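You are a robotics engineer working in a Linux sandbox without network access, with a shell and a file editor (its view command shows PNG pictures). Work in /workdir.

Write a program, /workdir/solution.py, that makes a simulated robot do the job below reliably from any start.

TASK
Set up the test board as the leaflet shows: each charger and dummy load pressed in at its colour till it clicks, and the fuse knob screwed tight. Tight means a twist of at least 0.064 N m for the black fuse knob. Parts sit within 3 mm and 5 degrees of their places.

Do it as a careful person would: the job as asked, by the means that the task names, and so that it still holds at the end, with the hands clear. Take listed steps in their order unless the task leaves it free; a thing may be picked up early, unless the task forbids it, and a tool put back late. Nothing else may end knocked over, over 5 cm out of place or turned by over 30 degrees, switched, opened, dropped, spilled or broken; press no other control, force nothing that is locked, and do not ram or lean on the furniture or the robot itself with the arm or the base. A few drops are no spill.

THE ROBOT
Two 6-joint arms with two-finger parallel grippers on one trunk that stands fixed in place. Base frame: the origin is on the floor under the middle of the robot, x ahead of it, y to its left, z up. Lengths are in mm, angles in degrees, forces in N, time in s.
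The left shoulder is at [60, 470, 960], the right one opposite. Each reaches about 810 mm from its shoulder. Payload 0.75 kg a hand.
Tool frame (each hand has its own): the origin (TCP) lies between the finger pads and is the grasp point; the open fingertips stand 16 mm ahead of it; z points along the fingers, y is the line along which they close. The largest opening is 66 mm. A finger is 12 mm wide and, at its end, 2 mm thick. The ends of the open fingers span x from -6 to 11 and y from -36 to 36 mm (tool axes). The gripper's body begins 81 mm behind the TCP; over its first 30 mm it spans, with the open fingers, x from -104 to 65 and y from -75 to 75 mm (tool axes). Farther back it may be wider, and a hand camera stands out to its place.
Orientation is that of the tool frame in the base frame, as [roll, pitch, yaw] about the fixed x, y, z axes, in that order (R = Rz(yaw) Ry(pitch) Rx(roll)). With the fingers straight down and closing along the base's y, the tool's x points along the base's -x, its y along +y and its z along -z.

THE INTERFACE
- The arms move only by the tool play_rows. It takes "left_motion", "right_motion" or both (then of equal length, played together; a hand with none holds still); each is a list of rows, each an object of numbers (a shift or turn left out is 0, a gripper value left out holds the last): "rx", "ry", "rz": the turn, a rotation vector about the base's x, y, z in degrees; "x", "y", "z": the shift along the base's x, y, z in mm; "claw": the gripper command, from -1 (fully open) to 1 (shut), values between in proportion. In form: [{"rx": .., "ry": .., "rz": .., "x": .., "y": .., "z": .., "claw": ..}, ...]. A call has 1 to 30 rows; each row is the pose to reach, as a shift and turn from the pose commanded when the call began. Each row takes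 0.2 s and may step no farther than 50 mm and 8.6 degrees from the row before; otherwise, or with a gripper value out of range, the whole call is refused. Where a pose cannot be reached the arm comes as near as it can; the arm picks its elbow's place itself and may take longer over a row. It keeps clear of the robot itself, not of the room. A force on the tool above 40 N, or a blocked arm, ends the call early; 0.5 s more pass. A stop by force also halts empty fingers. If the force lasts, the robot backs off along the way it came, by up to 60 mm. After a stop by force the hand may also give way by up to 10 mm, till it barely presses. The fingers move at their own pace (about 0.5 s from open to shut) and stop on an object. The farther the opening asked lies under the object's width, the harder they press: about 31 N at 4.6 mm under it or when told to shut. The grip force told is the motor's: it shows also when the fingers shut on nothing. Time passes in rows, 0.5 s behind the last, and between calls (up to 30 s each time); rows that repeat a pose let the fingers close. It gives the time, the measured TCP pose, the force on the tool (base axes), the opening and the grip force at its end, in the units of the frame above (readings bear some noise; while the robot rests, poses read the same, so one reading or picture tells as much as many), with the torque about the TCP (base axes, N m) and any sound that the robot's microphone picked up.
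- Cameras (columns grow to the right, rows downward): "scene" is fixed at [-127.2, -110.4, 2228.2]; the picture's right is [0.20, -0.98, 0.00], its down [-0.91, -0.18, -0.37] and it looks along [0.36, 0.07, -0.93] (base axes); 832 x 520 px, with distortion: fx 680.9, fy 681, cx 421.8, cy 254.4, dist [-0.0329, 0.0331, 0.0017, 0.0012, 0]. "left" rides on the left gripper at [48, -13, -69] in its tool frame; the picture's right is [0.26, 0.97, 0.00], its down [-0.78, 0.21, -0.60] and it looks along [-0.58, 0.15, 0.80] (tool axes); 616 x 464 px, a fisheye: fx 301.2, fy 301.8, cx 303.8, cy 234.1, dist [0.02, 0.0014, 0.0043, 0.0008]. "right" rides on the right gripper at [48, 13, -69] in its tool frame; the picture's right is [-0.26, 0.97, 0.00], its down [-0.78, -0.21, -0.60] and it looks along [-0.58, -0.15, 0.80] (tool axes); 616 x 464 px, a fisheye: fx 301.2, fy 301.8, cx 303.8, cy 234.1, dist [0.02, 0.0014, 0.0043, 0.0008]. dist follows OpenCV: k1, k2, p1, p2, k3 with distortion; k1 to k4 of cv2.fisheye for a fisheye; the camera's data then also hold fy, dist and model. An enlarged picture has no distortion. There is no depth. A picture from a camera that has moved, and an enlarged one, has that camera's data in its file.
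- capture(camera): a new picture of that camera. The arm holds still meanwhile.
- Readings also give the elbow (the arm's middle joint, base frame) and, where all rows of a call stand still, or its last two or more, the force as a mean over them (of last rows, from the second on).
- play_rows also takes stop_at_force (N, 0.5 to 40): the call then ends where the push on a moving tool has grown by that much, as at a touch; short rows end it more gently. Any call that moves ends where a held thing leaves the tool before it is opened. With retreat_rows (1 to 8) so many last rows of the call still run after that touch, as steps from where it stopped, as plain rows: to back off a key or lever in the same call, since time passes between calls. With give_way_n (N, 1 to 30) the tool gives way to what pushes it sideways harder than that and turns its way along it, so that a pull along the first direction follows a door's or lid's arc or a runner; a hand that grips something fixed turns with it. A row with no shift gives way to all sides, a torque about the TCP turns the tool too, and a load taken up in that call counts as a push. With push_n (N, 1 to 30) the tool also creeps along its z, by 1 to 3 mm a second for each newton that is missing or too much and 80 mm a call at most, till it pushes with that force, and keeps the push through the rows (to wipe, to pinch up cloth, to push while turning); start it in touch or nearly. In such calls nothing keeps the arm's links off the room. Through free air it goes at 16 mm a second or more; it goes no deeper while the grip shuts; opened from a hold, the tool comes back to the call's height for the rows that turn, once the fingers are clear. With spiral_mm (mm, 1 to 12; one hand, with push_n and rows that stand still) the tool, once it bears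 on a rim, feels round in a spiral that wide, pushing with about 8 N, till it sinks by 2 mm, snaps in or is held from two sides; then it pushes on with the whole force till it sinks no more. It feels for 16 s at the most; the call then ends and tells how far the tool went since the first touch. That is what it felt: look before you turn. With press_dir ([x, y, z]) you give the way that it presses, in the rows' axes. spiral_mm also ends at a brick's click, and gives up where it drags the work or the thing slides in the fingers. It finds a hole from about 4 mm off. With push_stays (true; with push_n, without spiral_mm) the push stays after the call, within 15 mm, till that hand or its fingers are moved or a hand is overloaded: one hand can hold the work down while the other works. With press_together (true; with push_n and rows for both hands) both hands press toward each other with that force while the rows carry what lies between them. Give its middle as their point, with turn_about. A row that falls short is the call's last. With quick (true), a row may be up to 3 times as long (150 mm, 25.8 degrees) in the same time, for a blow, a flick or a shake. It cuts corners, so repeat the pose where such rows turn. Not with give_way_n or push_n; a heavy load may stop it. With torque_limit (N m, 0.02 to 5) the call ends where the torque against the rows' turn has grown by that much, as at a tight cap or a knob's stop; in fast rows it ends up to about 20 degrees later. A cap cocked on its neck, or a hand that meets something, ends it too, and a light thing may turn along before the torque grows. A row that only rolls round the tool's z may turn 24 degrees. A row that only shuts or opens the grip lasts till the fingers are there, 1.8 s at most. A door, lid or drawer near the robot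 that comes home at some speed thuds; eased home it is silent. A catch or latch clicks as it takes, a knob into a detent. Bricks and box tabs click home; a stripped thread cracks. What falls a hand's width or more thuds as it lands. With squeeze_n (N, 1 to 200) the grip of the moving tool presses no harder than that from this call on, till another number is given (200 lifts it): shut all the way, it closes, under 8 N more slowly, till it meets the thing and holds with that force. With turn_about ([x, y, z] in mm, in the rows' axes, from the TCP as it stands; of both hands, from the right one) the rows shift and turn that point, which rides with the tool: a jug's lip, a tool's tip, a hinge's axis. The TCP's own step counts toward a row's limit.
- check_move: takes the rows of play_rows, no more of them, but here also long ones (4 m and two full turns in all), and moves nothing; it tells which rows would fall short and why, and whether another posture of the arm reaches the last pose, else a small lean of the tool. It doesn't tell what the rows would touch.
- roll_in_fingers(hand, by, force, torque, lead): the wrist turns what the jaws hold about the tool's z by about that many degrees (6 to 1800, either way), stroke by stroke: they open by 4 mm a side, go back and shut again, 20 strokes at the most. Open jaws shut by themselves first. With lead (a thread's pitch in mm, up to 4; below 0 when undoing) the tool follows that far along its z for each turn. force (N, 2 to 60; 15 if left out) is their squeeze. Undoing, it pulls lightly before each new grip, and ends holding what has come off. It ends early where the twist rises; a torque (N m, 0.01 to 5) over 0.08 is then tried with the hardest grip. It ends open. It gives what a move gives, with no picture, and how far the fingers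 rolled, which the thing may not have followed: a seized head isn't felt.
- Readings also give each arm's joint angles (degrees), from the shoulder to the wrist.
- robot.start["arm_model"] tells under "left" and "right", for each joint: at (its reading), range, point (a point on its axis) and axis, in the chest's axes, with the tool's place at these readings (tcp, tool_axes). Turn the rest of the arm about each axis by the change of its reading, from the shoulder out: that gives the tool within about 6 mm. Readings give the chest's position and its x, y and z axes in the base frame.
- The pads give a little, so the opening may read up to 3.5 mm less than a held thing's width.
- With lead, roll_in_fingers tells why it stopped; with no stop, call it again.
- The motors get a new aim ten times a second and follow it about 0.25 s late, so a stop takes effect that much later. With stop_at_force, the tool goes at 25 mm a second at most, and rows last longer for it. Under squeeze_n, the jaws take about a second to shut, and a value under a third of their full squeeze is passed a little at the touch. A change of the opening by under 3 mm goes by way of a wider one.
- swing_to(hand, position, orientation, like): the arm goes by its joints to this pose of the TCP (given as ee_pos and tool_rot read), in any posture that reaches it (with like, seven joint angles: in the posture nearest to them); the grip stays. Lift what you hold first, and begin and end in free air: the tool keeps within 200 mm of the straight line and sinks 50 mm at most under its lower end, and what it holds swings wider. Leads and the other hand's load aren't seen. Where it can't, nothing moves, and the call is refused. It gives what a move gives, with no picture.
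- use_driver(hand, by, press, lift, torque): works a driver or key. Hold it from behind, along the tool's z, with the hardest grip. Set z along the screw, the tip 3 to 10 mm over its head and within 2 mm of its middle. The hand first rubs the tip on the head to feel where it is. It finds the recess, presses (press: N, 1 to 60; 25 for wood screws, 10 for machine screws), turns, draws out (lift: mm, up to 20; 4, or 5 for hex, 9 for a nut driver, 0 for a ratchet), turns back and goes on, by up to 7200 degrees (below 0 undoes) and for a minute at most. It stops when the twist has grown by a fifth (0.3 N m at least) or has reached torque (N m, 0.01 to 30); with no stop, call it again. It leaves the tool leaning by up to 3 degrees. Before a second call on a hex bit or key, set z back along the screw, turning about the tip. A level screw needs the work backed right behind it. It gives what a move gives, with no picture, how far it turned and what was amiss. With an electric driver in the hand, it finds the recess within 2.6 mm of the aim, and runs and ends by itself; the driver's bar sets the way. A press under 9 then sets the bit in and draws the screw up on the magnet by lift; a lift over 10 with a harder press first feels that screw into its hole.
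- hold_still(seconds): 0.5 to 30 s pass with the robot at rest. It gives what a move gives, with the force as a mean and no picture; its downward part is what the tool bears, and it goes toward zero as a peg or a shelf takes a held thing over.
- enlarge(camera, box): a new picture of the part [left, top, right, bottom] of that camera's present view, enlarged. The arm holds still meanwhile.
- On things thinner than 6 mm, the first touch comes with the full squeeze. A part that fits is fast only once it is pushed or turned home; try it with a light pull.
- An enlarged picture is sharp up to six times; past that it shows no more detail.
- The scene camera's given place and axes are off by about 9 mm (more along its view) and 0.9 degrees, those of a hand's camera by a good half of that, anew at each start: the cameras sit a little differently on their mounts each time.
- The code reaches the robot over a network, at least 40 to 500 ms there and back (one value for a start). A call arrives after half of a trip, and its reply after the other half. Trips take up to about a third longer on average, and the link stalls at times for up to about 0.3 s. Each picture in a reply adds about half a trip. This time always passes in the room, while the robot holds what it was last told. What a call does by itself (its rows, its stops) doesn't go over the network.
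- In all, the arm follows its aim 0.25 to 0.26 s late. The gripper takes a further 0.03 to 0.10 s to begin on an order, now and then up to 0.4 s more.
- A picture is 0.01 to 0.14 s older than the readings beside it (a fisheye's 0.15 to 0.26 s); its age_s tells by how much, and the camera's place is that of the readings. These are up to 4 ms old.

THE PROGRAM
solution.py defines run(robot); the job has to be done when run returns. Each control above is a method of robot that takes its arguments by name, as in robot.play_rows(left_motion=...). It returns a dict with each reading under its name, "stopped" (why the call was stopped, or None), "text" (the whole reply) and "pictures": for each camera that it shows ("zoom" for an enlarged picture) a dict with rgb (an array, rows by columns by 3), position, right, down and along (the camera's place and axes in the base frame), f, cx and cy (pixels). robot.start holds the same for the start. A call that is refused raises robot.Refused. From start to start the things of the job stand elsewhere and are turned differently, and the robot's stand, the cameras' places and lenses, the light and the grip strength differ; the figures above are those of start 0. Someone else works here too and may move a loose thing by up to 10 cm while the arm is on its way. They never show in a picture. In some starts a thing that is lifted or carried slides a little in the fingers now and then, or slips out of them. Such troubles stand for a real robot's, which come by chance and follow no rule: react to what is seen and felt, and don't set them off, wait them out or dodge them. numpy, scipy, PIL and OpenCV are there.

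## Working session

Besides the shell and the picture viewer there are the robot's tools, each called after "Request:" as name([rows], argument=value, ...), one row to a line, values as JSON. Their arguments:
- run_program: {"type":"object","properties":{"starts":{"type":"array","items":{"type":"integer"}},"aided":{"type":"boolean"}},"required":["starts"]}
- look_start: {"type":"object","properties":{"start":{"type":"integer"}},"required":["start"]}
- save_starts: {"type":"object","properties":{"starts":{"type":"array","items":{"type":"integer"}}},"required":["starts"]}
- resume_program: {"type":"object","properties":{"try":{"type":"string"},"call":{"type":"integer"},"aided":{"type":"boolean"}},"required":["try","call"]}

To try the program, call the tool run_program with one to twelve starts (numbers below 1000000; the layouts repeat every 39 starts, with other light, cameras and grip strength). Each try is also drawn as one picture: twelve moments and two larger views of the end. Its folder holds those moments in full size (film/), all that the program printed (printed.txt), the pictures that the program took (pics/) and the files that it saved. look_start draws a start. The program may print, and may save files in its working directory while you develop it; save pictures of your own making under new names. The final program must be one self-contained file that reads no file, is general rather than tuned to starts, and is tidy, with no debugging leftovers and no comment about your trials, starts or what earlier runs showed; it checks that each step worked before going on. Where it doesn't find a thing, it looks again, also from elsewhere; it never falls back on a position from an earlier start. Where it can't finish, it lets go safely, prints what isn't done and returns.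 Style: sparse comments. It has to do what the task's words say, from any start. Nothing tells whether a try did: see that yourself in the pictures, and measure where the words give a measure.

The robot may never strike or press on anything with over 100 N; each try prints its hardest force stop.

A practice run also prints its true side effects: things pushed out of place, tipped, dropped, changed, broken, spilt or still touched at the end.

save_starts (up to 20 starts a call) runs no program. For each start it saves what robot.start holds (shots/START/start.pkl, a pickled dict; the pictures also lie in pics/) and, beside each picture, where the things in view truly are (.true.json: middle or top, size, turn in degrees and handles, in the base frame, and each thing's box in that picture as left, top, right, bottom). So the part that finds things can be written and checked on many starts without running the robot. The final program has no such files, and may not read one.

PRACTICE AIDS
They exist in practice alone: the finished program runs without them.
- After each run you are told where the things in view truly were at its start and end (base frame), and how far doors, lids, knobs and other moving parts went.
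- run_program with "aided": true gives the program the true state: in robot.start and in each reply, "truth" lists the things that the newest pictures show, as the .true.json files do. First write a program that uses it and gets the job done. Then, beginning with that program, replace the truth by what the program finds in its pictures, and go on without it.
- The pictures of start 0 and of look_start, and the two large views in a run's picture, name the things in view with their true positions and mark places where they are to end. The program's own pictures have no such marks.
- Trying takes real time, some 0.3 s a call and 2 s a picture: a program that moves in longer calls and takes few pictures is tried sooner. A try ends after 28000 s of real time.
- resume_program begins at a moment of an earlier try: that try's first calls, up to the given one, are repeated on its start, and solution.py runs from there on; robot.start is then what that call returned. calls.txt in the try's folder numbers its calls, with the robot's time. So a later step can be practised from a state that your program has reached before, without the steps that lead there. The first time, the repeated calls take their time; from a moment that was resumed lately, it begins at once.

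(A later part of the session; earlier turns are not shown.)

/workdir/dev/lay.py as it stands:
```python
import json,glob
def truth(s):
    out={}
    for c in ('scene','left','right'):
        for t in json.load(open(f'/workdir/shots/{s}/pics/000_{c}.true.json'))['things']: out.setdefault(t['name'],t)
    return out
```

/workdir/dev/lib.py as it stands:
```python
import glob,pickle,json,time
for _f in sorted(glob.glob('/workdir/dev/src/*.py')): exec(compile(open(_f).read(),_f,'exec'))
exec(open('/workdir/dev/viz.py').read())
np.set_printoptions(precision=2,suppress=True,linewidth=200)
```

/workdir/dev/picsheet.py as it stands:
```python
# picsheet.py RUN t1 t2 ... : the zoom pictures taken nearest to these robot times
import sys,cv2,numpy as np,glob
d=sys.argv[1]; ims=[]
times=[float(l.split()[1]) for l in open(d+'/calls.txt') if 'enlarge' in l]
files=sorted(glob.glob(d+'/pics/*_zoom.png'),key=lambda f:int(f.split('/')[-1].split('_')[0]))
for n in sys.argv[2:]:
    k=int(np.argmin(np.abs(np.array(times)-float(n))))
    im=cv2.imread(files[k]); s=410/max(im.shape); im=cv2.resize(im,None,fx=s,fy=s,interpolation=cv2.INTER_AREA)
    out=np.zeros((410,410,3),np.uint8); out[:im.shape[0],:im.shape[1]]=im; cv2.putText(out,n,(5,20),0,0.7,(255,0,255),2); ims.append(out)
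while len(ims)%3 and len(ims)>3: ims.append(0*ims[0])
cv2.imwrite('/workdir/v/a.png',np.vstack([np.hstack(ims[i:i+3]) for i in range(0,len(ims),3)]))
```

```bash
cd /workdir/dev; cat src/j_job.py
```

```text
# ---------------------------------------------------------------- the job

PATIENCE = 8                    # failures allowed for each part
MOST_TOWS = 8
THREAD = 4.0                    # how far the knob sinks as it is screwed in
FULL_TURN = 720                 # the degrees that this takes at least
TIGHT = 0.075                   # N m over the twist of the free-running knob; 0.064 is asked for
KNOB_SQUEEZE = 12               # so light that the fingers slip on the knob once it is well tight
PUSHES = {CHARGER: (13, 25), LOAD: (9, 21), KNOB: (4, 4)}       # N, at least and at most
FINGERTIP = np.array([5.0, 0, 16.5])


class Job(Surveyor):
    def __init__(self, robot):
        super().__init__(robot)
        self.tows, self.placed_for, self.current = 0, None, None
        self.screwed, self.twists, self.tight = 0, [], False

    # The board

    def haul(self, arm, handle, route):
        """Draws the gripped board along a route, leading the soft joints by as much force as it proves to need."""
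        bench = self.bench
        hold, extra, stride, clicks = inv(bench.board) @ arm.tool, -Z * 3, 10, arm.clicks
        for _ in range(len(route) // 2 + 8):
            here = apply(bench.board, handle)
            length = min(stride, norm(route[-1] - here))
            if length < 6:
                return
            ahead = route[norm(route - here).argmin():]
            way = unit(next((point for point in ahead[1:] if norm(point - here) > stride), route[-1]) - here)
            boards = towed(bench.board, handle, here + np.linspace(0, length, int(length / 5) + 2)[:, None] * way)
            path, commands = arm.joints(boards @ hold), []
            for q, board in zip(path, boards):
                strain = arm.strain(towing_force(board, handle, way) + extra, apply(board @ hold, PAD), q)
                commands.append(q + strain + arm.lead(q, np.clip(10 * unit(path[-1] - path[0]) + strain / 2, -1, 1)))
            ramp = np.linspace(arm.command, commands[0], int(np.abs(commands[0] - arm.command).max() / 1.5) + 2)[1:]
            stopped, pad = arm.play(list(ramp) + commands[1:] + commands[-1:]), apply(arm.tool, PAD)
            miss = (apply(boards[-1] @ hold, PAD) - pad) * (1, 1, 0)
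            bench.set_board(towed(bench.board, handle, here + way * length - miss))
            trace('haul', place_of(bench.board), miss, extra, arm.command - arm.q, arm.width)
            if stopped or not 31 < arm.width < 40:
                raise Trouble("the board does not follow")
            if arm.clicks < clicks:
                return
            give = arm.jacobian(arm.q, pad)[:2] @ np.array([arm.strain(axis, pad) for axis in (X, Y)]).T
            extra[:2] = np.clip(extra[:2] + 0.7 * np.linalg.solve(give + 0.5 * np.eye(2), miss[:2]), -10, 10)
            stride = 40 if miss @ way < 0.6 * length else 10

    def reseat(self, arm, back):
        """Presses the gripped charger down and back upright, since towing pries it up a little."""
        arm.relax()
        self.press(arm, apply(arm.tool, PAD), (18, 26), arm.clicks + self.unlatched(), 0.5 * back - Z)

    def place_board(self, parts):
        """Tows the board by a mounted charger, if need be, to where the arms can do the work on these parts."""
        while self.tows < MOST_TOWS and any(part.colour in HANDLES for part in self.bench.mounted()):
            tow = Placing(self.bench, self.arms, parts).search(self.random)
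            if tow is None:
                return
            arm, tool, width = tow.arm, self.bench.board @ tow.hold, 2 * CHARGER.half[0]
            trace('tow', tow.cost, tow.part.name, arm.side, len(tow.route), tow.route[0], tow.route[-1], tow.hold[2, 2])
            self.tows += 1
            try:
                self.travel(arm, arm.joints(shifted(tool, Z * 70)), width + GAPS[1] + 2)
                self.take(arm, tow.part, tool, width + GAPS[1] + 2, [width])
                try:
                    self.haul(arm, SOCKETS[tow.part.colour], tow.route)
                    self.reseat(arm, unit(tow.route[-2] - tow.route[-1]))
                finally:
                    arm.let_go(width + GAPS[1] + 2)
            except Trouble as trouble:
                print("Towing failed:", trouble)
                self.recover()
            trace('expected', place_of(self.bench.board))
            self.find_board()
            trace('found', place_of(self.bench.board))

    # Taking and laying down

    def take(self, arm, part, tool, opening, widths):
        """Lowers the fingers from above a tool pose and closes them on the part, which should be of a width between these."""
        above = shifted(tool, Z * 32)
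        arm.move(shifted(tool, Z * max(arm.tool[2, 3] - tool[2, 3] - 4, 44)), width=opening)
        arm.move(above, 10)
        arm.settle(above, within=(1.2, 3))
        arm.move(shifted(tool, Z * 2), 6)
        miss = arm.settle(tool, tries=5)
        if miss > 2.8:
            raise Trouble("the fingers did not get down around the " + part.name)
        arm.grip(0)
        trace('gripped', part.name, arm.side, miss, arm.width, widths, arm.q)
        if not min(widths) - 4.5 < arm.width < max(widths) + 2:
            arm.grip(opening)
            raise Trouble("the fingers did not close on the " + part.name)

    def fetch(self, part, plan):
        """Looks from above the grasp and takes the part; returns the plan used, or None if the part has been moved."""
        bench, arm, grasps = self.bench, plan.arm, self.bench.grasps[part.kind]
        back = plan.tool[:3, 2] * (-1, -1, 0)
        shifts = np.array([Z * rise + back * away for rise in (50, 70, 95, 125) for away in (0, 35, 70, 110)])
        looks = np.array([shifted(plan.tool, shift) for shift in shifts])
        clear = (Relief(bench.heights(), (4,), 6).room(looks, hand_points(OPEN)) > 0) & (arm.slack(looks) > 0)
        merit = arm.sight(looks, apply(part.T, shell(part.kind.low - 6, part.kind.high + 6, 8))) + 2 * clear - norm(shifts) / 600
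        self.travel(arm, arm.joints(looks[merit.argmax()]), OPEN)
        before = part.T
        bench.refine(arm.look(apply(part.T, corners(part.kind.low + part.kind.tip - 22, part.kind.high + 22))), part)
        trace('refined', part.name, part.sure, gap(before, part.T))
        if not part.sure:
            raise Trouble("the " + part.name + " is no longer where it was")
        planned, plan = plan, Planner(bench, [arm], part, plan.tool).best(arm, plan.onward, plan.stopover)
        if plan.merit == -np.inf or np.any(np.array(gap(plan.tool, planned.tool)) > (20, 30)):
            return None
        bench.misses.setdefault((part, arm), np.zeros(len(grasps.lean)))[plan.grasp] += 1
        part.sure, part.leads = False, [part.T]
        self.take(arm, part, plan.tool, plan.opening, (grasps.width[plan.grasp], grasps.span[plan.grasp]))
        trace('plan', grasps.lean[plan.grasp], plan.merit, plan.stopover is not None)
        astray = inv(arm.tool) @ plan.tool
        astray = turned(pose((apply(astray, PAD) - PAD) * (1, 0, 1)), rotvec(astray[:3, :3]) * Y, PAD)
        arm.part, arm.held, arm.span, part.held = part, astray @ grasps.held[plan.grasp], round(arm.width + 1), True
        arm.lift()
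        return plan

    def check_grip(self, arm):
        if arm.width < arm.span - 6:
            raise Trouble("the " + arm.part.name + " has slipped out")

    def look_at_held(self, arm, more):
        """Finds how the part sits between the fingers, in a picture that also shows some more points."""
        part = arm.part
        view = arm.look(np.vstack([apply(arm.tool @ arm.held, corners(part.kind.low + part.kind.tip - 6, part.kind.high + 6)), more]))
        self.check_grip(arm)
        fit = fit_held(view, part, arm.tool, arm.held)
        trace('held', part.name, fit.share, fit.count, (inv(arm.tool) @ fit.T - arm.held)[:3, 3], rotvec((inv(arm.tool) @ fit.T)[:3, :3] @ arm.held[:3, :3].T))
        if fit.share > 0.45:
            arm.held = inv(arm.tool) @ fit.T
        for piece in (part.kind.body, part.kind.stem_box):
            view.hide(apply(arm.tool @ arm.held, piece), 5)
        return view

    def release(self, arm, opening):
        part, arm.part = arm.part, None
        part.T = arm.tool @ arm.held
        part.held, part.leads = False, [part.T]
        arm.let_go(opening)

    def lay_down(self, arm, stopover=None):
        part = arm.part
        planner = Planner(self.bench, [], part)
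        choices = [[stopover]] * (stopover is not None) + [list(planner.stopovers(self.random, 80, up)) for up in (False, True)]
        target = next(filter(None, (planner.target(arm, poses) for poses in choices)), None)
        if target is None:
            raise Trouble("there is no place to lay down the " + part.name)
        rest, opening = target
        tool = rest @ inv(arm.held)
        self.travel(arm, arm.joints(shifted(tool, Z * 45)))
        self.look_at_held(arm, rest[None, :3, 3])
        tool = (planner.target(arm, [rest]) or (tool @ arm.held,))[0] @ inv(arm.held)
        lowest = min(apply(tool @ arm.held, part.kind.hull)[:, 2].min(), apply(tool, hand_points(arm.span))[:, 2].min())
        arm.move(shifted(tool, Z * (TABLE + 10 - lowest)), 10)
        arm.move(shifted(tool, Z * (TABLE + 0.5 - lowest)), 4)
        self.release(arm, opening)
        self.bench.misses = {key: misses for key, misses in self.bench.misses.items() if key[0] is not part}

    # Mounting

    def find_seat(self, view, part):
        """Where the part's seat is, as seen in a close view."""
        bench = self.bench
        base = next((other for other in bench.parts if other.kind is CHARGER and other.colour == part.colour), None)
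        for other in bench.mounted():
            if other is not base:
                view.hide(apply(other.T, other.kind.body), 8)
        if part.kind is LOAD:
            guesses = base.T, align(view, base, [base.T], 8)[0][1]
            fit = max((fit_part(view, base, T, False, sigma=(4, 4, 0.8, 0.5, 0.5, 1)) for T in guesses), key=Fit.merit)
            board = fit.T @ inv(base.T) @ bench.board
        else:
            fit = max((fit_board(view, bench.board, rough, sigma=(4, 4, 0.8, 0.4, 0.4, 0.6)) for rough in (False, True)), key=Fit.merit)
            board = fit.T
        trace('seat', fit.share, fit.count, (board @ part.seat - bench.board @ part.seat)[:3, 3], rotvec(board[:3, :3] @ bench.board[:3, :3].T))
        if fit.share < 0.55 or fit.count < 25 or gap(board @ part.seat, bench.board @ part.seat)[0] > 9:
            self.find_board()
            raise Trouble("the seat of the " + part.name + " was not where it should be")
        return board @ part.seat

    def unlatched(self):
        """How many mounted plugs have come loose: each one clicks as it takes and pops as it gives way."""
        return sum(part.kind is not KNOB for part in self.bench.mounted()) - sum(arm.clicks for arm in self.arms)

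    def press(self, arm, point, forces, clicks, way=-Z):
        """Presses with the least of the forces, then harder till the arm has heard so many clicks in all; tells whether it has."""
        base, ramp = arm.command.copy(), list(np.arange(0, forces[0], 2.5)[1:])
        for force in range(forces[0], forces[1] + 1, 4):
            if arm.play([base + arm.strain(way * f, point) for f in ramp + [force] * 3]) or arm.clicks >= clicks:
                break
            ramp = []
        trace('pressed', force, arm.clicks >= clicks)
        return arm.clicks >= clicks

    def vantage(self, arm, entry, seat):
        """A tool pose over the entry from which the held part doesn't hide its seat."""
        marks = apply(seat, rectangle((0, 0, 0), (18, 12), 0, 6)[:, :3])
        shifts = np.array(list(itertools.product((0, -30, 30), (0, -20, 20, -40, 40), (25, 45, 70)))) @ self.bench.board[:3, :3].T
        ways = np.array([[shifted(entry, Z * 22 + (shift - Z * 22) * share) for shift in shifts] for share in (1, 0.66, 0.33)])
        clear = (Relief(self.bench.heights(), (2,), 5).room(ways, arm.outline(arm.width)) > 0) & (arm.slack(ways) > 0)
        return ways[0, np.argmax(np.minimum(arm.sight(ways[0], marks, arm.width), 0.7) - norm(shifts) / 160 + 2 * clear.all(0))]

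    def insert(self, arm):
        """Puts the held part into its seat, or lays it down if it can't get there as it is held."""
        part, kind = arm.part, arm.part.kind
        planner, seat, looked = Planner(self.bench, [], part), self.bench.board @ part.seat, None
        for _ in range(3):
            target = planner.target(arm, [seat])
            if target is None:
                return self.lay_down(arm)
            seat, opening = target
            entry = shifted(seat, Z * kind.stem) @ inv(arm.held)
            if looked is not None and np.all(np.array(gap(entry, looked)) < (12, 9)):
                break
            self.travel(arm, arm.joints(self.vantage(arm, entry, seat)))
            seat, looked = self.find_seat(self.look_at_held(arm, apply(seat, corners((-45, -45, 0), (45, 45, 0)))), part), entry
        else:
            raise Trouble("the " + part.name + " keeps shifting between the fingers")

        def tip():
            return apply(inv(seat) @ arm.tool @ arm.held, kind.tip)

        # The tip enters by a turn of the shoulder alone, so that no other joint's friction can spoil the aim.
        sweep = arm.jacobian(arm.q, seat[:3, 3])[:3, 1]
        glide = sweep / sweep[2]
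        clicks = arm.clicks
        hover = shifted(entry, glide * 3.5 + self.random.normal(0, 0.25 * min(part.failures, 3), 3) * (1, 1, 0))
        above = shifted(hover, Z * 18)
        arm.go(np.vstack([arm.straight(above, 12), arm.straight(shifted(hover, Z * 2), 5, above)]))
        miss = arm.settle(hover, apply(arm.held, kind.tip), (0.5, 1.5), 1.3, 12, glide)
        trace('hover', miss, tip(), arm.q)
        arm.go([arm.q + np.eye(6)[1] * (tip()[2] + 3) / -sweep[2] * share for share in (0.3, 0.6, 1)], learn=False)
        trace('in', tip())
        depth = kind.stem - THREAD * (kind is KNOB)
        for goal in (8, depth) if depth > 8 else (depth,):
            arm.go(arm.straight(shifted(arm.tool, -Z * (tip()[2] + goal)), 3), learn=False)
            trace('down', goal, tip())
            if goal == 8 and tip()[2] > -3:
                raise Trouble("the " + part.name + " did not find its hole")
        clicked = self.press(arm, seat[:3, 3], PUSHES[kind], clicks + 1)
        home = tip()[2] < 2.5 - depth if kind is KNOB else clicked
        trace('home', home, tip())
        self.check_grip(arm)
        if not home:
            raise Trouble("the " + part.name + " did not go home")
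        part.done = part.sure = part.sunk = True
        try:
            self.release(arm, opening)
        finally:
            part.T = self.bench.board @ part.seat

    def press_home(self, part):
        """Presses on the top of a mounted part that may have come loose."""
        top, relief = apply(part.T, Z * part.kind.height), Relief(self.bench.heights([part]), above=4)
        tools = np.array([pose(top - R @ FINGERTIP, R) for R in itertools.starmap(
            tool_axes, itertools.product(range(0, 360, 20), range(0, 50, 8), (0, 180)))])
        merits = np.array([rate(arm, tools, np.array(-8), relief)[0] + 6 * -tools[:, 2, 2] for arm in self.arms])
        if merits.max() == -np.inf:
            raise Trouble("the " + part.name + " is out of reach")
        arm, tool = self.arms[merits.max(1).argmax()], tools[merits.max(0).argmax()]
        tool = shifted(tool, Z * (top[2] - apply(tool, hand_points(0))[:, 2].min()))
        self.travel(arm, arm.joints(shifted(tool, Z * 40)), 0)
        arm.move(shifted(tool, Z * 8), 8)
        arm.settle(shifted(tool, Z * 6), FINGERTIP)
        arm.move(tool, 3, learn=False)
        self.press(arm, top, (13, 21), arm.clicks + self.unlatched())
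        arm.move(shifted(tool, Z * 50), 10, learn=False)

    def tighten(self, knob):
        """Screws the knob in by strokes of the wrist alone, till the fingers slip on it."""
        turns = np.arange(42, -43, -6)
        tools = self.bench.board @ screwing_tools(turns)
        options = []
        for arm in self.arms:
            runs = ndimage.label((arm.slack(tools) > 1.5) & (arm.slack(pose(Z * 50) @ tools) > 0))[0]
            options += [(min(np.sum(runs == k), 10), arm.slack(tools[runs == k]).mean(), arm, runs == k) for k in range(1, runs.max() + 1)]
        count, _, arm, chosen = max(options + [(0, 0, None, None)], key=lambda option: option[:2])
        if count < 4:
            self.placed_for = None
            raise Trouble("the knob is out of reach")
        tool, stroke = tools[chosen][0], np.ptp(turns[chosen])
        self.travel(arm, arm.joints(shifted(tools[chosen][chosen.sum() // 2], Z * 55)), OPEN)
        view = arm.look(apply(knob.T, corners((-40, -40, 0), (40, 40, 18))))
        for other in self.bench.mounted():
            if other is not knob:
                view.hide(apply(other.T, other.kind.body), 8)
        fit = max((fit_part(view, knob, shifted(knob.T, Z * rise), False, sigma=(2, 2, 2, 1, 1, 1)) for rise in (0, THREAD)), key=Fit.merit)
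        trace('knob', fit.share, fit.count, (fit.T - knob.T)[:3, 3], stroke, arm.side)
        if fit.share < 0.4 or norm((fit.T - knob.T)[:2, 3]) > 5:
            self.find_board()
            raise Trouble("the knob was not seen in its holder")
        tool = shifted(tool, (fit.T - knob.T)[:3, 3] * (1, 1, 0))
        arm.move(shifted(tool, Z * 50), width=38)
        arm.move(shifted(tool, Z * 24), 8)
        arm.settle(shifted(tool, Z * 22), Z * 10, (1, 3))
        arm.move(shifted(tool, Z), 6)
        if arm.settle(tool, Z * 10, (0.7, 1.5), 1.2) > 3:
            raise Trouble("the fingers did not get down around the knob")
        base, roll = arm.command.copy(), np.eye(6)[5]
        try:
            for _ in range(max(FULL_TURN - self.screwed, 0) // stroke + 14):
                turn = stroke if self.screwed + stroke < FULL_TURN else min(stroke, 30)
                start = base + roll * (stroke - turn) / 2
                steps = [(arm.command, 36), (start, 36), (start, 36), (start, 0), (start, 0)] + [(start + roll * turn, 0)] * 2
                if arm.play(*zip(*steps), squeeze_n=KNOB_SQUEEZE + 4 * (self.screwed > 1.4 * FULL_TURN)) or arm.width < 21:
                    break
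                self.screwed += turn
                self.twists.append((self.screwed, -arm.torque @ arm.tool[:3, 2]))
                trace('stroke', self.screwed, arm.width, self.twists[-1][1], (arm.command - arm.q)[5], arm.tool[:3, 3] - tool[:3, 3])
                free, late = ([twist for turned_by, twist in self.twists if (turned_by > FULL_TURN) == after] for after in (False, True))
                self.tight = len(late) >= 4 and np.mean(late[-4:]) > np.median(free) + TIGHT
                if self.tight:
                    break
        finally:
            arm.grip(38, squeeze_n=200)
        arm.lift()
        if not self.tight:
            raise Trouble("the knob did not get tight")

    # The order of the work

    def check_mounted(self):
        """Looks whether the plugs are still in their seats; any that is missed in several views is to be mounted again."""
        bench, view = self.bench, self.find_board()
        doubtful = [part for part in bench.mounted()[::-1] if part.kind is not KNOB and not bench.shows(view, part)]
        for part in doubtful:
            points = apply(part.T, corners(part.kind.low - 30, part.kind.high + 30))
            if not any(bench.shows(self.overlook(self.nearest(part.T[:3, 3]), points, (far, far + 80), 950), part) for far in (220, 300)):
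                print("The", part.name, "has left its seat.")
                part.done, part.sure, part.leads = False, False, []
                self.arms[0].clicks += min(self.unlatched(), 0)

    def secure(self):
        """Presses the plugs home again, beginning with those nearest to the hand that was last at work."""
        hand = max(self.arms, key=lambda arm: norm(arm.q - PARKED)).tool[:3, 3]
        self.check_mounted()
        tops = {part.colour: part for part in self.bench.mounted() if part.kind is not KNOB}
        for part in sorted(tops.values(), key=lambda part: norm(part.T[:3, 3] - hand)):
            if self.unlatched() > 0:
                self.press_home(part)
        self.arms[0].clicks += self.unlatched()

    def recover(self):
        """Brings the hands up into free air after something went wrong."""
        for arm in self.arms:
            part = arm.part
            if part is not None:
                arm.grip(0)
                part.T = arm.tool @ arm.held
                if arm.width < arm.span - 6:
                    arm.part, part.held, part.sure, part.leads = None, False, False, []
                    part.T[2, 3] = TABLE
            if arm.tool[2, 3] < 900:
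                start = arm.tool
                for rise in (12, 30, 55):
                    arm.follow(arm.straight(shifted(start, Z * rise), 8), learn=False)

    def advance(self, parts):
        """Takes the next step with one of the parts."""
        bench = self.bench
        for arm in self.arms:
            if arm.part is not None:
                self.current = arm.part
                return self.insert(arm) if arm.part.failures % 4 < 3 else self.lay_down(arm)
        waiting = [part for part in bench.parts if not part.done and part.failures < PATIENCE]
        for self.current in sorted(waiting, key=lambda part: 0 if part.T is None else -part.T[1, 3]):
            self.find(self.current)
        self.current = max(parts, key=lambda part: -part.failures)
        stage = parts[0].kind, [part for part in bench.parts[:5] if part.done and part.colour in HANDLES]
        if self.placed_for != stage:
            self.placed_for = stage
            self.place_board(waiting)
        planners = [Planner(bench, self.arms, part) for part in parts]
        plans = [planner.direct() for planner in planners]
        if max(plan.merit for plan in plans) < 3:
            plans = [max(plan, planner.indirect(self.random), key=lambda p: p.merit - 16 * (p.stopover is not None))
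                     for plan, planner in zip(plans, planners)]
        plan, self.current = max(zip(plans, parts), key=lambda pair: pair[0].merit - 3 * pair[1].failures + HANDLES.get(pair[1].colour, 0) * (pair[1].kind is CHARGER))
        if plan.merit == -np.inf:
            self.placed_for, bench.clutter, bench.ground = None, max(bench.clutter - 35, 35), None
            bench.grasps[self.current.kind] = Grasps(self.current.kind, self.random)
            raise Trouble("there is no way to mount the " + self.current.name)
        plan = self.fetch(self.current, plan)
        if plan is None:
            self.current.failures += 0.3
        elif plan.stopover is None:
            self.insert(plan.arm)
        else:
            self.current.failures += 0.5
            self.lay_down(plan.arm, plan.stopover)

    def pending(self):
        """The parts of the leaflet's earliest step that isn't finished."""
        parts = self.bench.parts
        ready = [part for part in parts if not part.done and part.failures < PATIENCE and
                 (part.kind is not LOAD or parts[COLOURS.index(part.colour)].done)]
        return [part for part in ready if part.kind is ready[0].kind]

    def work(self):
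        knob, prepared, checked, setbacks = self.bench.parts[-1], False, [], 0
        for _ in range(150):
            self.current = None
            try:
                if not prepared:
                    self.prepare()
                    prepared = True
                elif self.unlatched() > 0 and not any(arm.part for arm in self.arms):
                    self.secure()
                elif self.pending():
                    self.advance(self.pending())
                elif knob.done and not self.tight and knob.failures < PATIENCE:
                    self.current = knob
                    if self.placed_for is None:
                        self.place_board([])
                    self.tighten(knob)
                elif checked != self.bench.mounted():
                    checked = self.bench.mounted()
                    self.check_mounted()
                else:
                    return
            except Trouble as trouble:
                print("Trying again:", trouble)
                if self.current is not None:
                    self.current.failures += 1
                elif (setbacks := setbacks + 1) > PATIENCE:
                    return
                self.recover()

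    def finish(self):
        """Lays down what is still held, takes the hands away and tells how the job stands."""
        for arm in sorted(self.arms, key=lambda arm: arm.part is None):
            for _ in range(3):
                try:
                    if arm.part is not None:
                        self.lay_down(arm)
                    if norm(arm.q - PARKED) > 8:
                        self.park(arm)
                except Trouble:
                    self.recover()
        undone = ["the " + part.name + " is not mounted" for part in self.bench.parts if not part.done]
        undone += ["the knob is not tight"] * (not self.tight)
        print("Not done: " + ", ".join(undone) if undone else "The board is set up.")


def run(robot):
    job = Job(robot)
    try:
        job.work()
    finally:
        job.finish()
```

```bash
cd /workdir; ls runs/032_start112; cat runs/032_start112/printed.txt | tail -30; sed -n 1,400p runs/032_start112/calls.txt | cut -c1-220 | awk 'NR>=70 && NR<=135'; cat dev/x_trace.py
```

```text
calls.txt
film
film.png
job168.pkl
job258.pkl
job279.pkl
job322.pkl
job371.pkl
job403.pkl
job436.pkl
job480.pkl
job522.pkl
job560.pkl
job606.pkl
job647.pkl
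job674.pkl
job720.pkl
job759.pkl
job94.pkl
pics
printed.txt
solution.py
trace.txt
views.pkl
Trying again: the white charger did not find its hole
Trying again: the fingers did not get down around the red charger
Trying again: the white load did not go home
Trying again: the black knob did not go home
The board is set up.
70 183.8 s play_rows
71 184.9 s play_rows
72 186.2 s play_rows
73 188.5 s play_rows
74 191.6 s play_rows
75 193.6 s play_rows
76 195.5 s play_rows
77 198.2 s play_rows
78 199.7 s play_rows
79 201.0 s play_rows
80 203.2 s play_rows
81 205.7 s play_rows
82 205.9 s enlarge
83 215.1 s play_rows
84 216.4 s play_rows
85 216.6 s enlarge
86 218.3 s play_rows
87 219.4 s play_rows
88 220.5 s play_rows
89 222.4 s play_rows
90 223.5 s play_rows
91 224.8 s play_rows
92 227.1 s play_rows
93 233.0 s play_rows
94 233.2 s enlarge
95 236.0 s play_rows
96 237.1 s play_rows
97 238.2 s play_rows
98 239.3 s play_rows
99 240.4 s play_rows
100 241.5 s play_rows
101 242.6 s play_rows
102 243.7 s play_rows
103 245.1 s play_rows
104 246.4 s play_rows
105 247.4 s play_rows
106 248.5 s play_rows
107 249.6 s play_rows
108 251.3 s play_rows
109 253.0 s play_rows
110 254.1 s play_rows
111 255.4 s play_rows
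112 256.7 s play_rows
113 258.4 s play_rows
114 259.9 s play_rows
115 260.1 s enlarge
116 262.5 s play_rows
117 263.6 s play_rows
118 264.7 s play_rows
119 265.8 s play_rows
120 266.9 s play_rows
121 268.4 s play_rows
122 269.8 s play_rows
123 271.6 s play_rows
124 274.0 s play_rows
125 275.5 s play_rows
126 276.8 s play_rows
127 279.1 s play_rows
128 285.2 s play_rows
129 285.4 s enlarge
130 287.1 s play_rows
131 288.4 s play_rows
132 290.5 s play_rows
133 291.6 s play_rows
134 292.9 s play_rows
135 295.2 s play_rows

import os
np.set_printoptions(precision=2,suppress=True,linewidth=250)
_log=open('trace.txt','w')
def _f(v):
    if isinstance(v,(float,np.floating)): return f'{v:.2f}'
    if isinstance(v,tuple): return '('+' '.join(map(_f,v))+')'
    return ' '.join(str(v).split())
def trace(*a): print(_calls[0],*map(_f,a),file=_log,flush=True)
_calls=[0]; _read=Arm.read
def _r(self,reply):
    _calls[0]=round(reply['time_s'])
    if reply.get('stopped'): trace('STOP',reply['stopped'])
    _read(self,reply)
Arm.read=_r
_call=Arm.call
def _c(self,control,**k):
    reply=_call(self,control,**k); h=[r for r in reply['text'].splitlines() if r.startswith('heard')]
    if h: trace('SOUND',h)
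    return reply
Arm.call=_c
_rec=Job.recover
def _rc(self):
    import sys; trace('TROUBLE',sys.exc_info()[1]); _rec(self)
Job.recover=_rc

import pickle,zlib,time as _time
_t0=_time.time(); _n=[0]
def _dump(job,name):
    robots=[a.robot for a in job.arms]; keep=[a.lens for a in job.arms]
    for a in job.arms: a.robot=None; a.lens={**a.lens,'rgb':np.zeros((464,616,3),np.uint8)}
    def plain(o): return o
    class P(pickle.Pickler):
        def persistent_id(self,o):
            if isinstance(o,Kind): return 'K'+o.name
            if isinstance(o,type) and o.__name__ in('Job','Arm','Bench','Part','View','Grasps'): return 'C'+o.__name__
    import io; b=io.BytesIO(); P(b).dump(job); open(name,'wb').write(zlib.compress(b.getvalue(),1))
    for a,r,k in zip(job.arms,robots,keep): a.robot=r; a.lens=k
def load_job(name):
    import io
    class U(pickle.Unpickler):
        def persistent_load(self,p): return globals()[p[1:].upper() if p[0]=='K' else p[1:]]
    return U(io.BytesIO(zlib.decompress(open(name,'rb').read()))).load()
_adv=Job.advance
def _a(self,parts):
    _dump(self,f'job{_calls[0]}.pkl'); trace('--- advance wall',round(_time.time()-_t0),'cpu',round(_time.process_time())); return _adv(self,parts)
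Job.advance=_a
_look=Arm.look; _views=[]
def _l(self,points):
    v=_look(self,points); P=self.part
    _views.append(dict(t=_calls[0],side=self.side,q=self.q,width=self.width,T=v.T,f=v.f,centre=v.centre,white=self.white,tool=self.tool,told=v.told,held=self.held,part=P and P.name)); pickle.dump(_views,open('views.pkl','wb')); return v
Arm.look=_l
```

View /workdir/runs/032_start112/film.png

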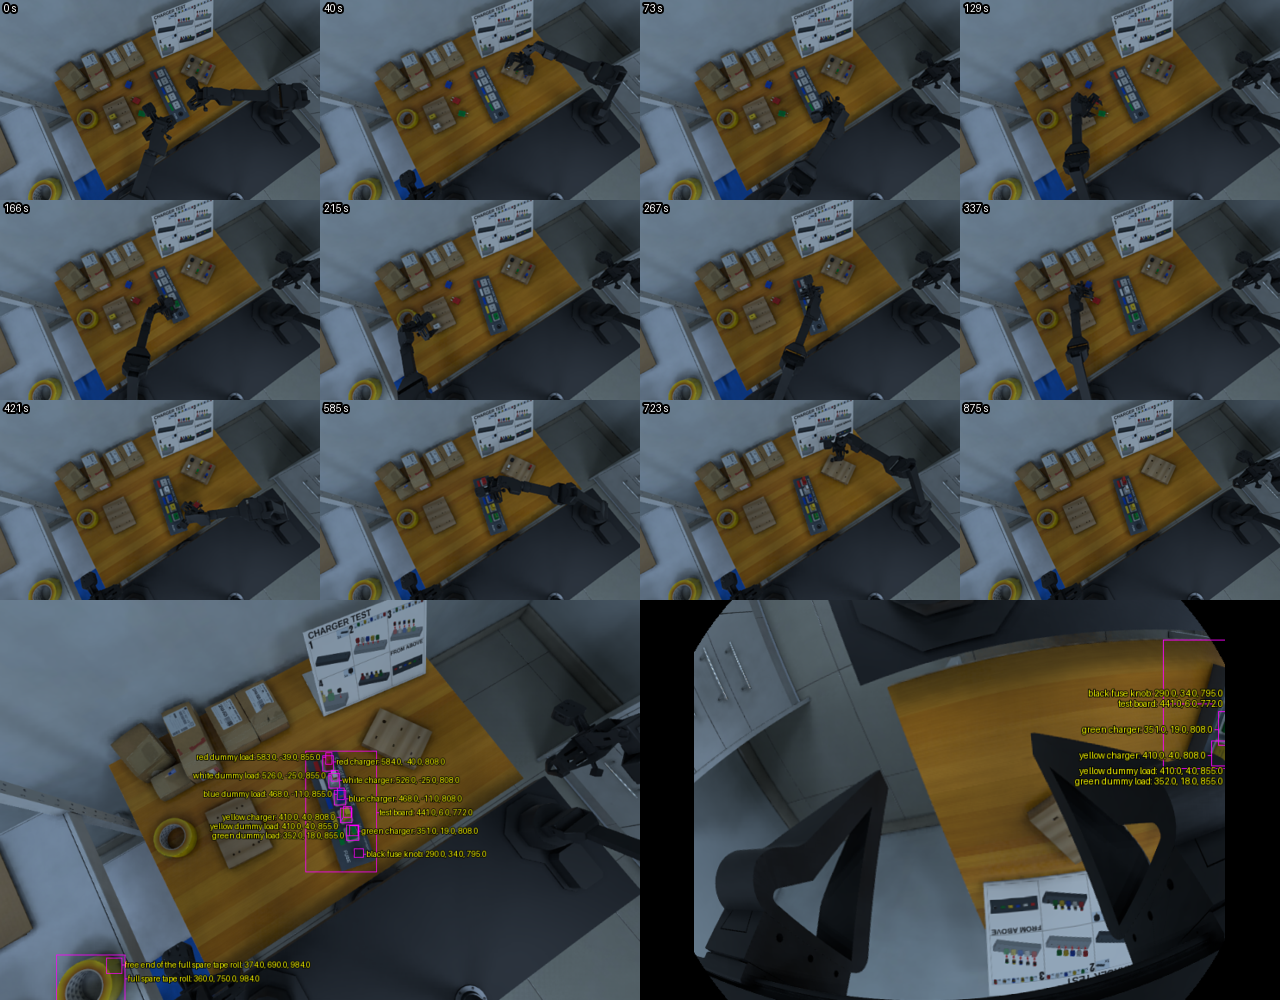

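```bash
cd /workdir; python3 dev/picsheet.py runs/032_start112 233 260 394 419 441 624 649 739 760; ls runs/032_start112/pics | head -20; cat dev/t50.py
```

```text
000_left.json
000_left.png
000_right.json
000_right.png
000_scene.json
000_scene.png
006_zoom.json
006_zoom.png
009_zoom.json
009_zoom.png
013_zoom.json
013_zoom.png
015_zoom.json
015_zoom.png
018_zoom.json
018_zoom.png
020_zoom.json
020_zoom.png
023_zoom.json
023_zoom.png
exec(open('/workdir/dev/lib.py').read())
def trace(*a): print(*a)
src=open('/workdir/dev/x_trace.py').read()
import zlib,io,sys
exec(src[src.index('def load_job'):src.index('_adv=')])
def run_views(d):
    V=pickle.load(open(d+'/views.pkl','rb')); files=sorted(glob.glob(d+'/pics/*_zoom.png'),key=lambda f:int(f.split('/')[-1].split('_')[0]))
    out=[]
    for v,f in zip(V,files):
        T=v['T']; w=View(dict(rgb=cv2.imread(f)[...,::-1],f=v['f'][0],cx=v['centre'][0],cy=v['centre'][1],right=T[:3,0],down=T[:3,1],along=T[:3,2],position=T[:3,3]),white=v['white']); w.info=v; out.append(w)
    return out
if __name__=='__main__' and sys.argv[0].endswith('t50.py'):
    V=run_views('/workdir/runs/030_start82'); ims=[]
    for t in (714,749,782,788):
        v=min(V,key=lambda v:abs(v.info['t']-t)); i=v.info
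        print(i['t'],i['width'],i['held'][:3,3],i['held'][:3,2])
        im=draw(v,LOAD.edges,i['tool']@i['held'])
        ims.append(im)
    sheet(ims,2,size=(616,616))
```

View /workdir/v/a.png

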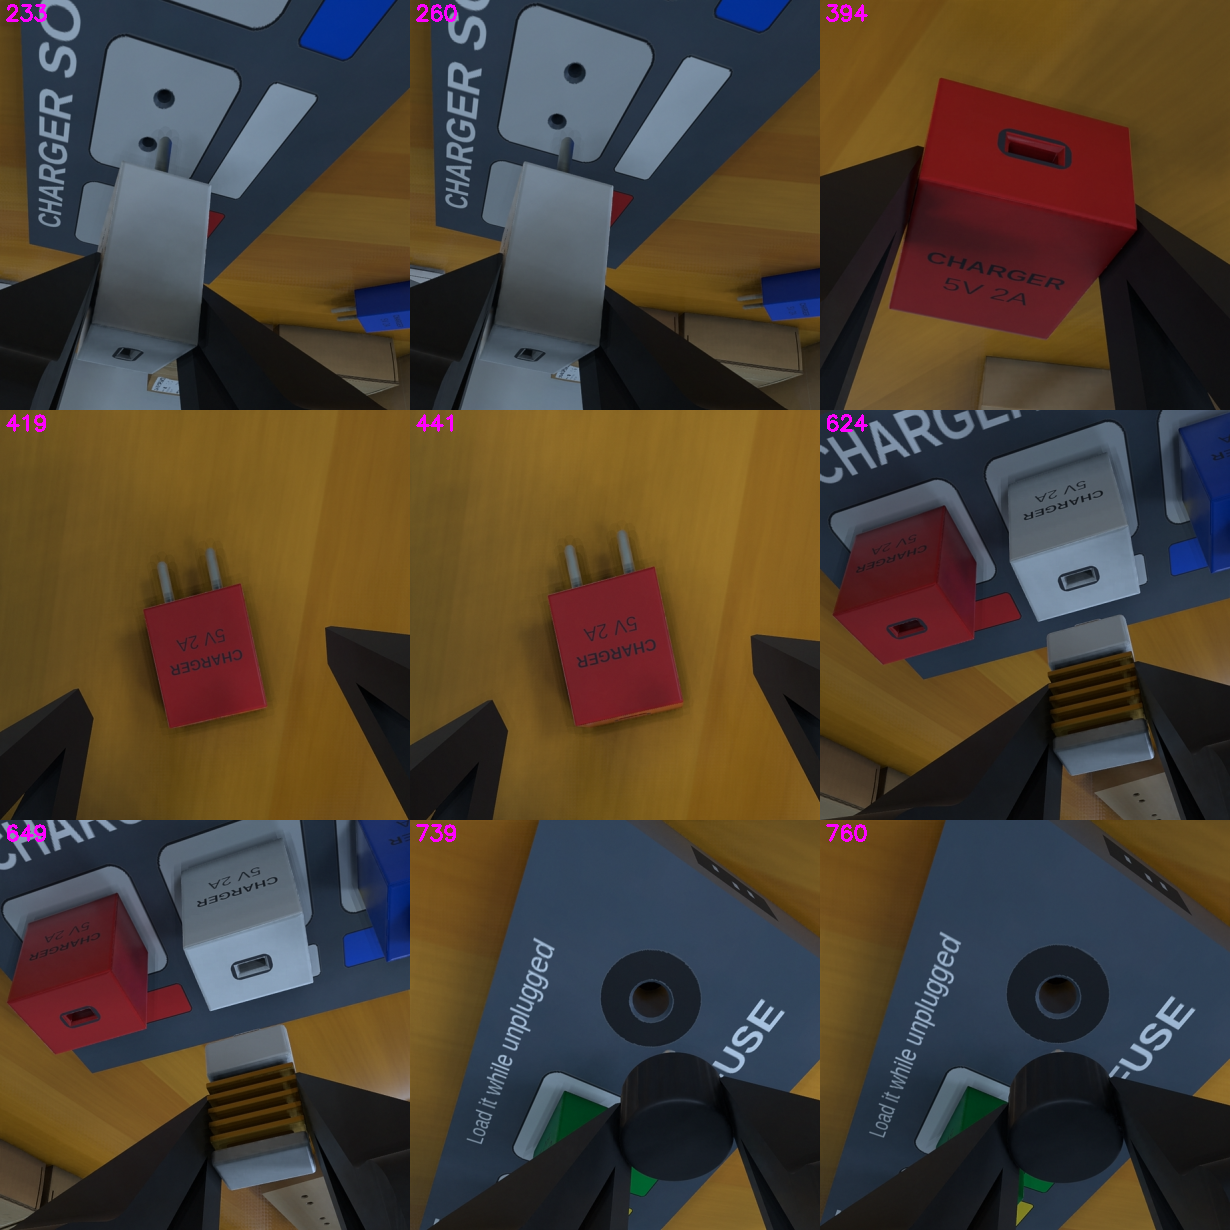

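```bash
cd /workdir; ls runs; ls runs/*/*.pkl | grep -v job | head -40; grep -c . runs/0{28,29,30}*/trace.txt; grep -h "hover\|TROUBLE" runs/0{27,28,29,30}*/trace.txt | cut -c1-150; sed -n 1,80p dev/mock.py
```

```text
002_start1
004_start0
005_start0
006_start0
007_start0
007_start12
007_start2
008_start0
009_start0
010_start0
011_start0
012_start0
013_start0
014_start0
015_start0
016_start0
017_start0
018_start20
019_start20
020_start40
020_start41
020_start42
020_start43
020_start44
020_start45
020_start46
020_start47
020_start49
020_start52
020_start54
020_start60
021_start41
021_start44
022_start41
022_start43
022_start44
022_start54
023_start41
023_start47
023_start54
023_start58
023_start74
024_start25
025_start25
026_start2
027_start85
028_start98
029_start82
030_start82
031_start82
032_start112
runs/005_start0/log.pkl
runs/006_start0/log.pkl
runs/007_start0/log.pkl
runs/007_start12/log.pkl
runs/007_start2/log.pkl
runs/008_start0/log.pkl
runs/009_start0/log.pkl
runs/010_start0/log.pkl
runs/011_start0/log.pkl
runs/012_start0/log.pkl
runs/013_start0/log.pkl
runs/022_start41/log.pkl
runs/022_start43/log.pkl
runs/022_start44/log.pkl
runs/023_start41/log.pkl
runs/023_start47/log.pkl
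runs/023_start54/log.pkl
runs/023_start58/log.pkl
runs/023_start74/log.pkl
runs/027_start85/views.pkl
runs/028_start98/views.pkl
runs/030_start82/views.pkl
runs/031_start82/j.pkl
runs/031_start82/views.pkl
runs/032_start112/views.pkl
runs/028_start98/trace.txt:23
runs/029_start82/trace.txt:0
runs/030_start82/trace.txt:256
781 hover 1.04 [-1.4 -0.12 3.43] [ -46.5 13.44 113.35 -3.44 52.64 -102.63]
830 hover 1.47 [-0.14 -0.07 2.95] [-42. 44.83 59.41 -3.05 75.93 -98.04]
886 hover 1.35 [-1.26 0.68 3.57] [-41.59 50.15 49.7 -2.08 68.21 -8.24]
956 hover 1.32 [-1.95 -1.11 5.1 ] [-21.76 41.5 83.75 -61.36 80.53 126.92]
1033 hover 1.27 [-1.67 -0.03 3.19] [-21.61 33.52 99.99 -59.81 75.21 132.91]
1055 TROUBLE the yellow load is no longer where it was
1078 TROUBLE the white load is no longer where it was
1115 hover 0.70 [-0.12 0.78 3.97] [ 49.04 52.87 48.48 5.54 39.88 -13.1 ]
1129 TROUBLE the red load is no longer where it was
1151 TROUBLE the yellow load is no longer where it was
1171 TROUBLE the white load is no longer where it was
1193 TROUBLE the red load is no longer where it was
1211 TROUBLE the blue load is no longer where it was
1251 hover 1.06 [ 0.17 -0.07 1.91] [66.3 51.59 51.96 -9.38 36.39 11.61]
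1262 TROUBLE the blue load is no longer where it was
1316 hover 1.28 [-0.95 -0.56 1.58] [ 72.71 57.77 39.18 -14.59 45.89 19.71]
1366 hover 2.02 [0.14 0.67 4.22] [60.97 51.71 50.77 -6.03 38.91 5.3 ]
1412 hover 1.11 [-0.03 0.63 4.33] [55.02 50.53 53.07 0.09 36.55 -4.83]
1519 hover 0.62 [0.1 1.08 3.49] [ 42.17 57.15 49.15 16.52 34.97 -27.72]
1529 TROUBLE the knob is out of reach
1534 TROUBLE the knob is out of reach
1534 TROUBLE the knob is out of reach
1534 TROUBLE the knob is out of reach
1534 TROUBLE the knob is out of reach
1534 TROUBLE the knob is out of reach
1534 TROUBLE the knob is out of reach
1534 TROUBLE the knob is out of reach
170 hover 1.01 [-0.81 0.77 4.34] [-57.48 44.49 61.55 -2.66 63.14 24.2 ]
194 hover 0.92 [-1.04 0.89 4.87] [-45.16 48.67 55.62 -11.84 57.76 37.71]
320 hover 0.99 [0.28 0.85 2.01] [-50.25 55.49 47.09 1.74 43.83 3.13]
406 hover 0.79 [-0.63 -1.39 4.25] [-46.97 58.72 35.88 -19.99 81.56 77.89]
486 hover 0.97 [0.07 0.83 2.05] [-73.12 49.83 62.88 54.76 41.95 -73.46]
643 hover 1.27 [ 1.53 -0.87 4.4 ] [ 24.88 47.08 74.1 37.12 100.63 38.85]
684 hover 1.03 [ 0.77 -1. 3.28] [42.69 18.97 99.2 0.1 62.1 63.74]
723 hover 0.90 [ 0.72 -0.86 4.46] [45.7 26.81 86.12 0.77 65.97 66. ]
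757 hover 0.78 [ 1.61 -0.46 3.32] [ 29.15 0.27 125.95 4.03 50.85 47.9 ]
795 hover 1.14 [ 1.23 -0.84 3.48] [40.07 48.86 50.14 24.6 94.94 59.51]
809 TROUBLE the green load did not go home
821 TROUBLE the seat of the green load was not where it should be
831 TROUBLE the seat of the green load was not where it should be
885 hover 0.61 [-1.09 0.38 3.69] [ 43.41 5.1 119.74 -11.61 48.15 72.63]
958 hover 0.91 [-0.34 -0.17 3.3 ] [ 67.7 36.08 86.57 -56.88 67.16 117.35]
998 hover 0.59 [-0.77 0.22 2.88] [ 59.58 48.18 59.37 -23.53 67.51 87.65]
exec(open('/workdir/dev/lay.py').read())
PAINT=dict(bench=(150,98,22),block=(150,125,100),grey=(60,75,95),white=(170,190,212),red=(170,30,36),green=(20,130,55),blue=(20,60,200),yellow=(170,155,22),black=(24,28,33),metal=(190,200,210),fin=(120,90,30),wall=(100,115,135))
def layout(s):
    t=truth(s); out={}
    for k in range(s,1000,39):
        if k!=s and glob.glob(f'/workdir/shots/{k}'): t={**truth(k),**t}
    if 'blue dummy load' not in t: t['blue dummy load']=dict(t['green dummy load'],centre=list(np.array(t['green dummy load']['centre'])+np.array(t['red dummy load']['centre'])-t['yellow dummy load']['centre']))
    b=t['test board']; out['board']=board_pose((*b['centre'][:2],b['yaw']))
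    yaw=t['green dummy load']['yaw']; g,y=np.array(t['green dummy load']['centre']),np.array(t['yellow dummy load']['centre'])
    out['blocks']=[flat_pose(*((g+y)/2)[:2],776,yaw)]
    cb=t['charger block']; out['blocks'].append(flat_pose(*cb['centre'][:2],776,cb['yaw']))
    sh=np.array(t['charger block']['centre'][:2])
    out['roll']=flat_pose(*t['packing tape roll']['centre'][:2],798,0) if 'packing tape roll' in t else None
    out['parts']={}
    for n,o in t.items():
        K=CHARGER if n.endswith(' charger') else LOAD if 'dummy' in n else KNOB if 'knob' in n else None
        if K is None: continue
        R=rot(Z*o['yaw']); c=np.array(o['centre'],float)
        if o['tilt']:
            R=R@(rot(Y*o['tilt']) if abs(c[2]-768)<1.5 and K is CHARGER else rot(X*o['tilt']*(1 if o['tilt']!=90 or (s+len(n))%2 else -1)))
        out['parts'][n.split()[0]+' '+K.name]=[K,n.split()[0],pose(c-R@(Z*(K.height-K.stem)/2),R)]
    return out
def ground_of(s,W):
    import os; f=f'/workdir/dev/cache_g{s}.npy'
    if os.path.exists(f): return np.load(f)
    st=pickle.load(open(f'/workdir/shots/{s}/start.pkl','rb')); v=View(st['pictures']['scene']); B=W['board']
    fit=fit_board(v,B,True,sigma=(40,40,10,.7,.7,10))
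    if fit.share>.6 and gap(fit.T,B)[0]<45: v.T=B@inv(fit.T)@v.T
    m=v.material('bench').astype(np.uint8)
    for P in [apply(B,BOARD_BOX)]+[apply(T,BLOCK_BOX) for T in W['blocks']]+[apply(T,K.hull) for K,c,T in W['parts'].values()]: m|=cv2.dilate(v.mask(P),disc(4))
    g=sample(m,v.project(GRID))>0; x,y=GRID[...,0],GRID[...,1]
    g=cv2.morphologyEx(g.astype(np.uint8),cv2.MORPH_CLOSE,disc(3))>0
    left=W['blocks'][1][1,3]; ys=GRID[0,:,1][g[(x[:,0]>260)&(x[:,0]<700)].mean(0)>.25]; lo=max(ys.min(),-660); hi=min(max(ys.max(),600),lo+1200)
    front=250 if W['blocks'][1][0,3]>590 else 200
    back=np.array([GRID[np.nonzero(g[:,j])[0].max(),0,0] if g[:,j].any() else 0 for j in range(g.shape[1])]); back=np.maximum(ndimage.median_filter(back,15),610)
    g=(x>front)&(x<back)&(y>lo)&(y<hi); np.save(f,g); return g
class Refused(Exception): pass
class Mock:
    Refused=Refused
    def __init__(s,lay,seed=0,events=()):
        s.rng=np.random.default_rng(seed+lay); s.W=layout(lay); s.ground=ground_of(lay,s.W); s.lay=lay
        st=pickle.load(open(f'/workdir/shots/{lay}/start.pkl','rb')); s.start=st; s.q={}; s.cmd={}; s.w={}; s.off={}; s.cam={}; s.hold={}; s.time=0; s.calls=0; s.pics=0; s.snapped=set(); s.turn=0; s.hits=[]; s.events=dict(events); s.squeeze=200; s.carried=0
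        for side in SIDES:
            R=Rotation.from_euler('xyz',st[side+'_tool_rot'],degrees=True).as_matrix(); T=pose(st[side+'_ee_pos'],R)
            s.q[side]=inverse(side,T); s.cmd[side]=s.q[side].copy(); s.w[side]=66.; s.hold[side]=None
            s.off[side]=s.rng.normal(size=6)*(1.5,.2,.2,2,2,2); s.cam[side]=(inv(T)@View(st['pictures'][side]).T,pose(s.rng.normal(size=3)*3,rot(s.rng.normal(size=3)*.2)))
        s.heard=[]; s.twist=0
        back=~s.ground&(GRID[...,0]>600)&(GRID[...,1]<600); d=ndimage.distance_transform_edt(back)*CELL; s.tops=back*(750+np.where(GRID[...,1]<0,np.minimum(1.7*d,250),np.maximum(90*(d>4),np.minimum(1.2*d,200))))
    def tool(s,side): return forward(side,s.q[side]+s.off[side])
    def reply(s,stopped=None):
        s.calls+=1; r=dict(stopped=stopped,time_s=s.time,text=('heard: '+' '.join(s.heard)) if s.heard else '',pictures={}); s.heard=[]
        for side in SIDES:
            T=forward(side,s.q[side]); r[side+'_ee_pos']=T[:3,3].round(1).tolist(); r[side+'_tool_rot']=Rotation.from_matrix(T[:3,:3]).as_euler('xyz',degrees=True).round(1).tolist()
            r[side+'_ft_force']=[0,0,0]; r[side+'_ft_torque']=[0,0,s.twist]; r[side+'_gripper_width']=s.w[side]-(1 if s.hold[side] else 0); r[side+'_grip_force']=0
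        return r
    def swing_to(s,hand,position,orientation,like=None):
        s.cmd[hand]=s.q[hand].copy(); return s.reply()
    def hold_still(s,seconds): return s.reply()
    def seat(s,name):
        K,c,T=s.W['parts'][name]; B=s.W['board']
        return B@pose(FUSE if K is KNOB else SOCKETS[c]+Z*44*(K is LOAD))
    def check(s,side):
        s.tool_now=s.tool(side)
        if s.tool_now[2,3]>1010: return
        pts=apply(s.tool_now,np.vstack([(FINGER_POINTS+Y*s.w[side]/2)*(1,k,1) for k in(1,-1)]+[BODY_POINTS*(.94,.94,1)])); h=s.hold[side]
        if h: K,c,T=s.W['parts'][h[0]]; pts=np.vstack([pts,apply(T,shell(K.low+1.5,K.high-1.5,9))])
        if pts[:,2].min()<750: s.hits.append('table')
        if (pts[:,2]<s.tops[cells(pts)]).any(): s.hits.append('clutter')
        things=[(n,T,K.low*(.75 if K is KNOB else 1),K.high*((.75,.75,1) if K is KNOB else 1)) for n,(K,c,T) in s.W['parts'].items() if not h or n!=h[0]]+[('block',T,*BLOCK_BOX[[0,-1]]) for T in s.W['blocks']]
        if s.w[side]>3 or h: things.append(('board',s.W['board'],*BOARD_BOX[[0,-1]]))
        for n,T,lo,hi in things:
            if norm(T[:3,3]-s.tool_now[:3,3])>(300 if n in('block','board') else 170): continue
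            p=apply(inv(T),pts)
            if np.all((p>lo+.7)&(p<hi-.7),1).any(): s.hits.append(n)
    def drop(s,side,scatter=0):
        name=s.hold[side][0]; s.hold[side]=None; K,c,T=s.W['parts'][name]
        if scatter:
            for _ in range(500):
                p=T[:2,3]+s.rng.normal(size=2)*(scatter+_); t=Bench(); t.board,t.blocks,t.roll=s.W['board'],s.W['blocks'],s.W['roll']
                for P in t.parts: P.T=s.W['parts'][P.name][2] if P.name!=name else None
```

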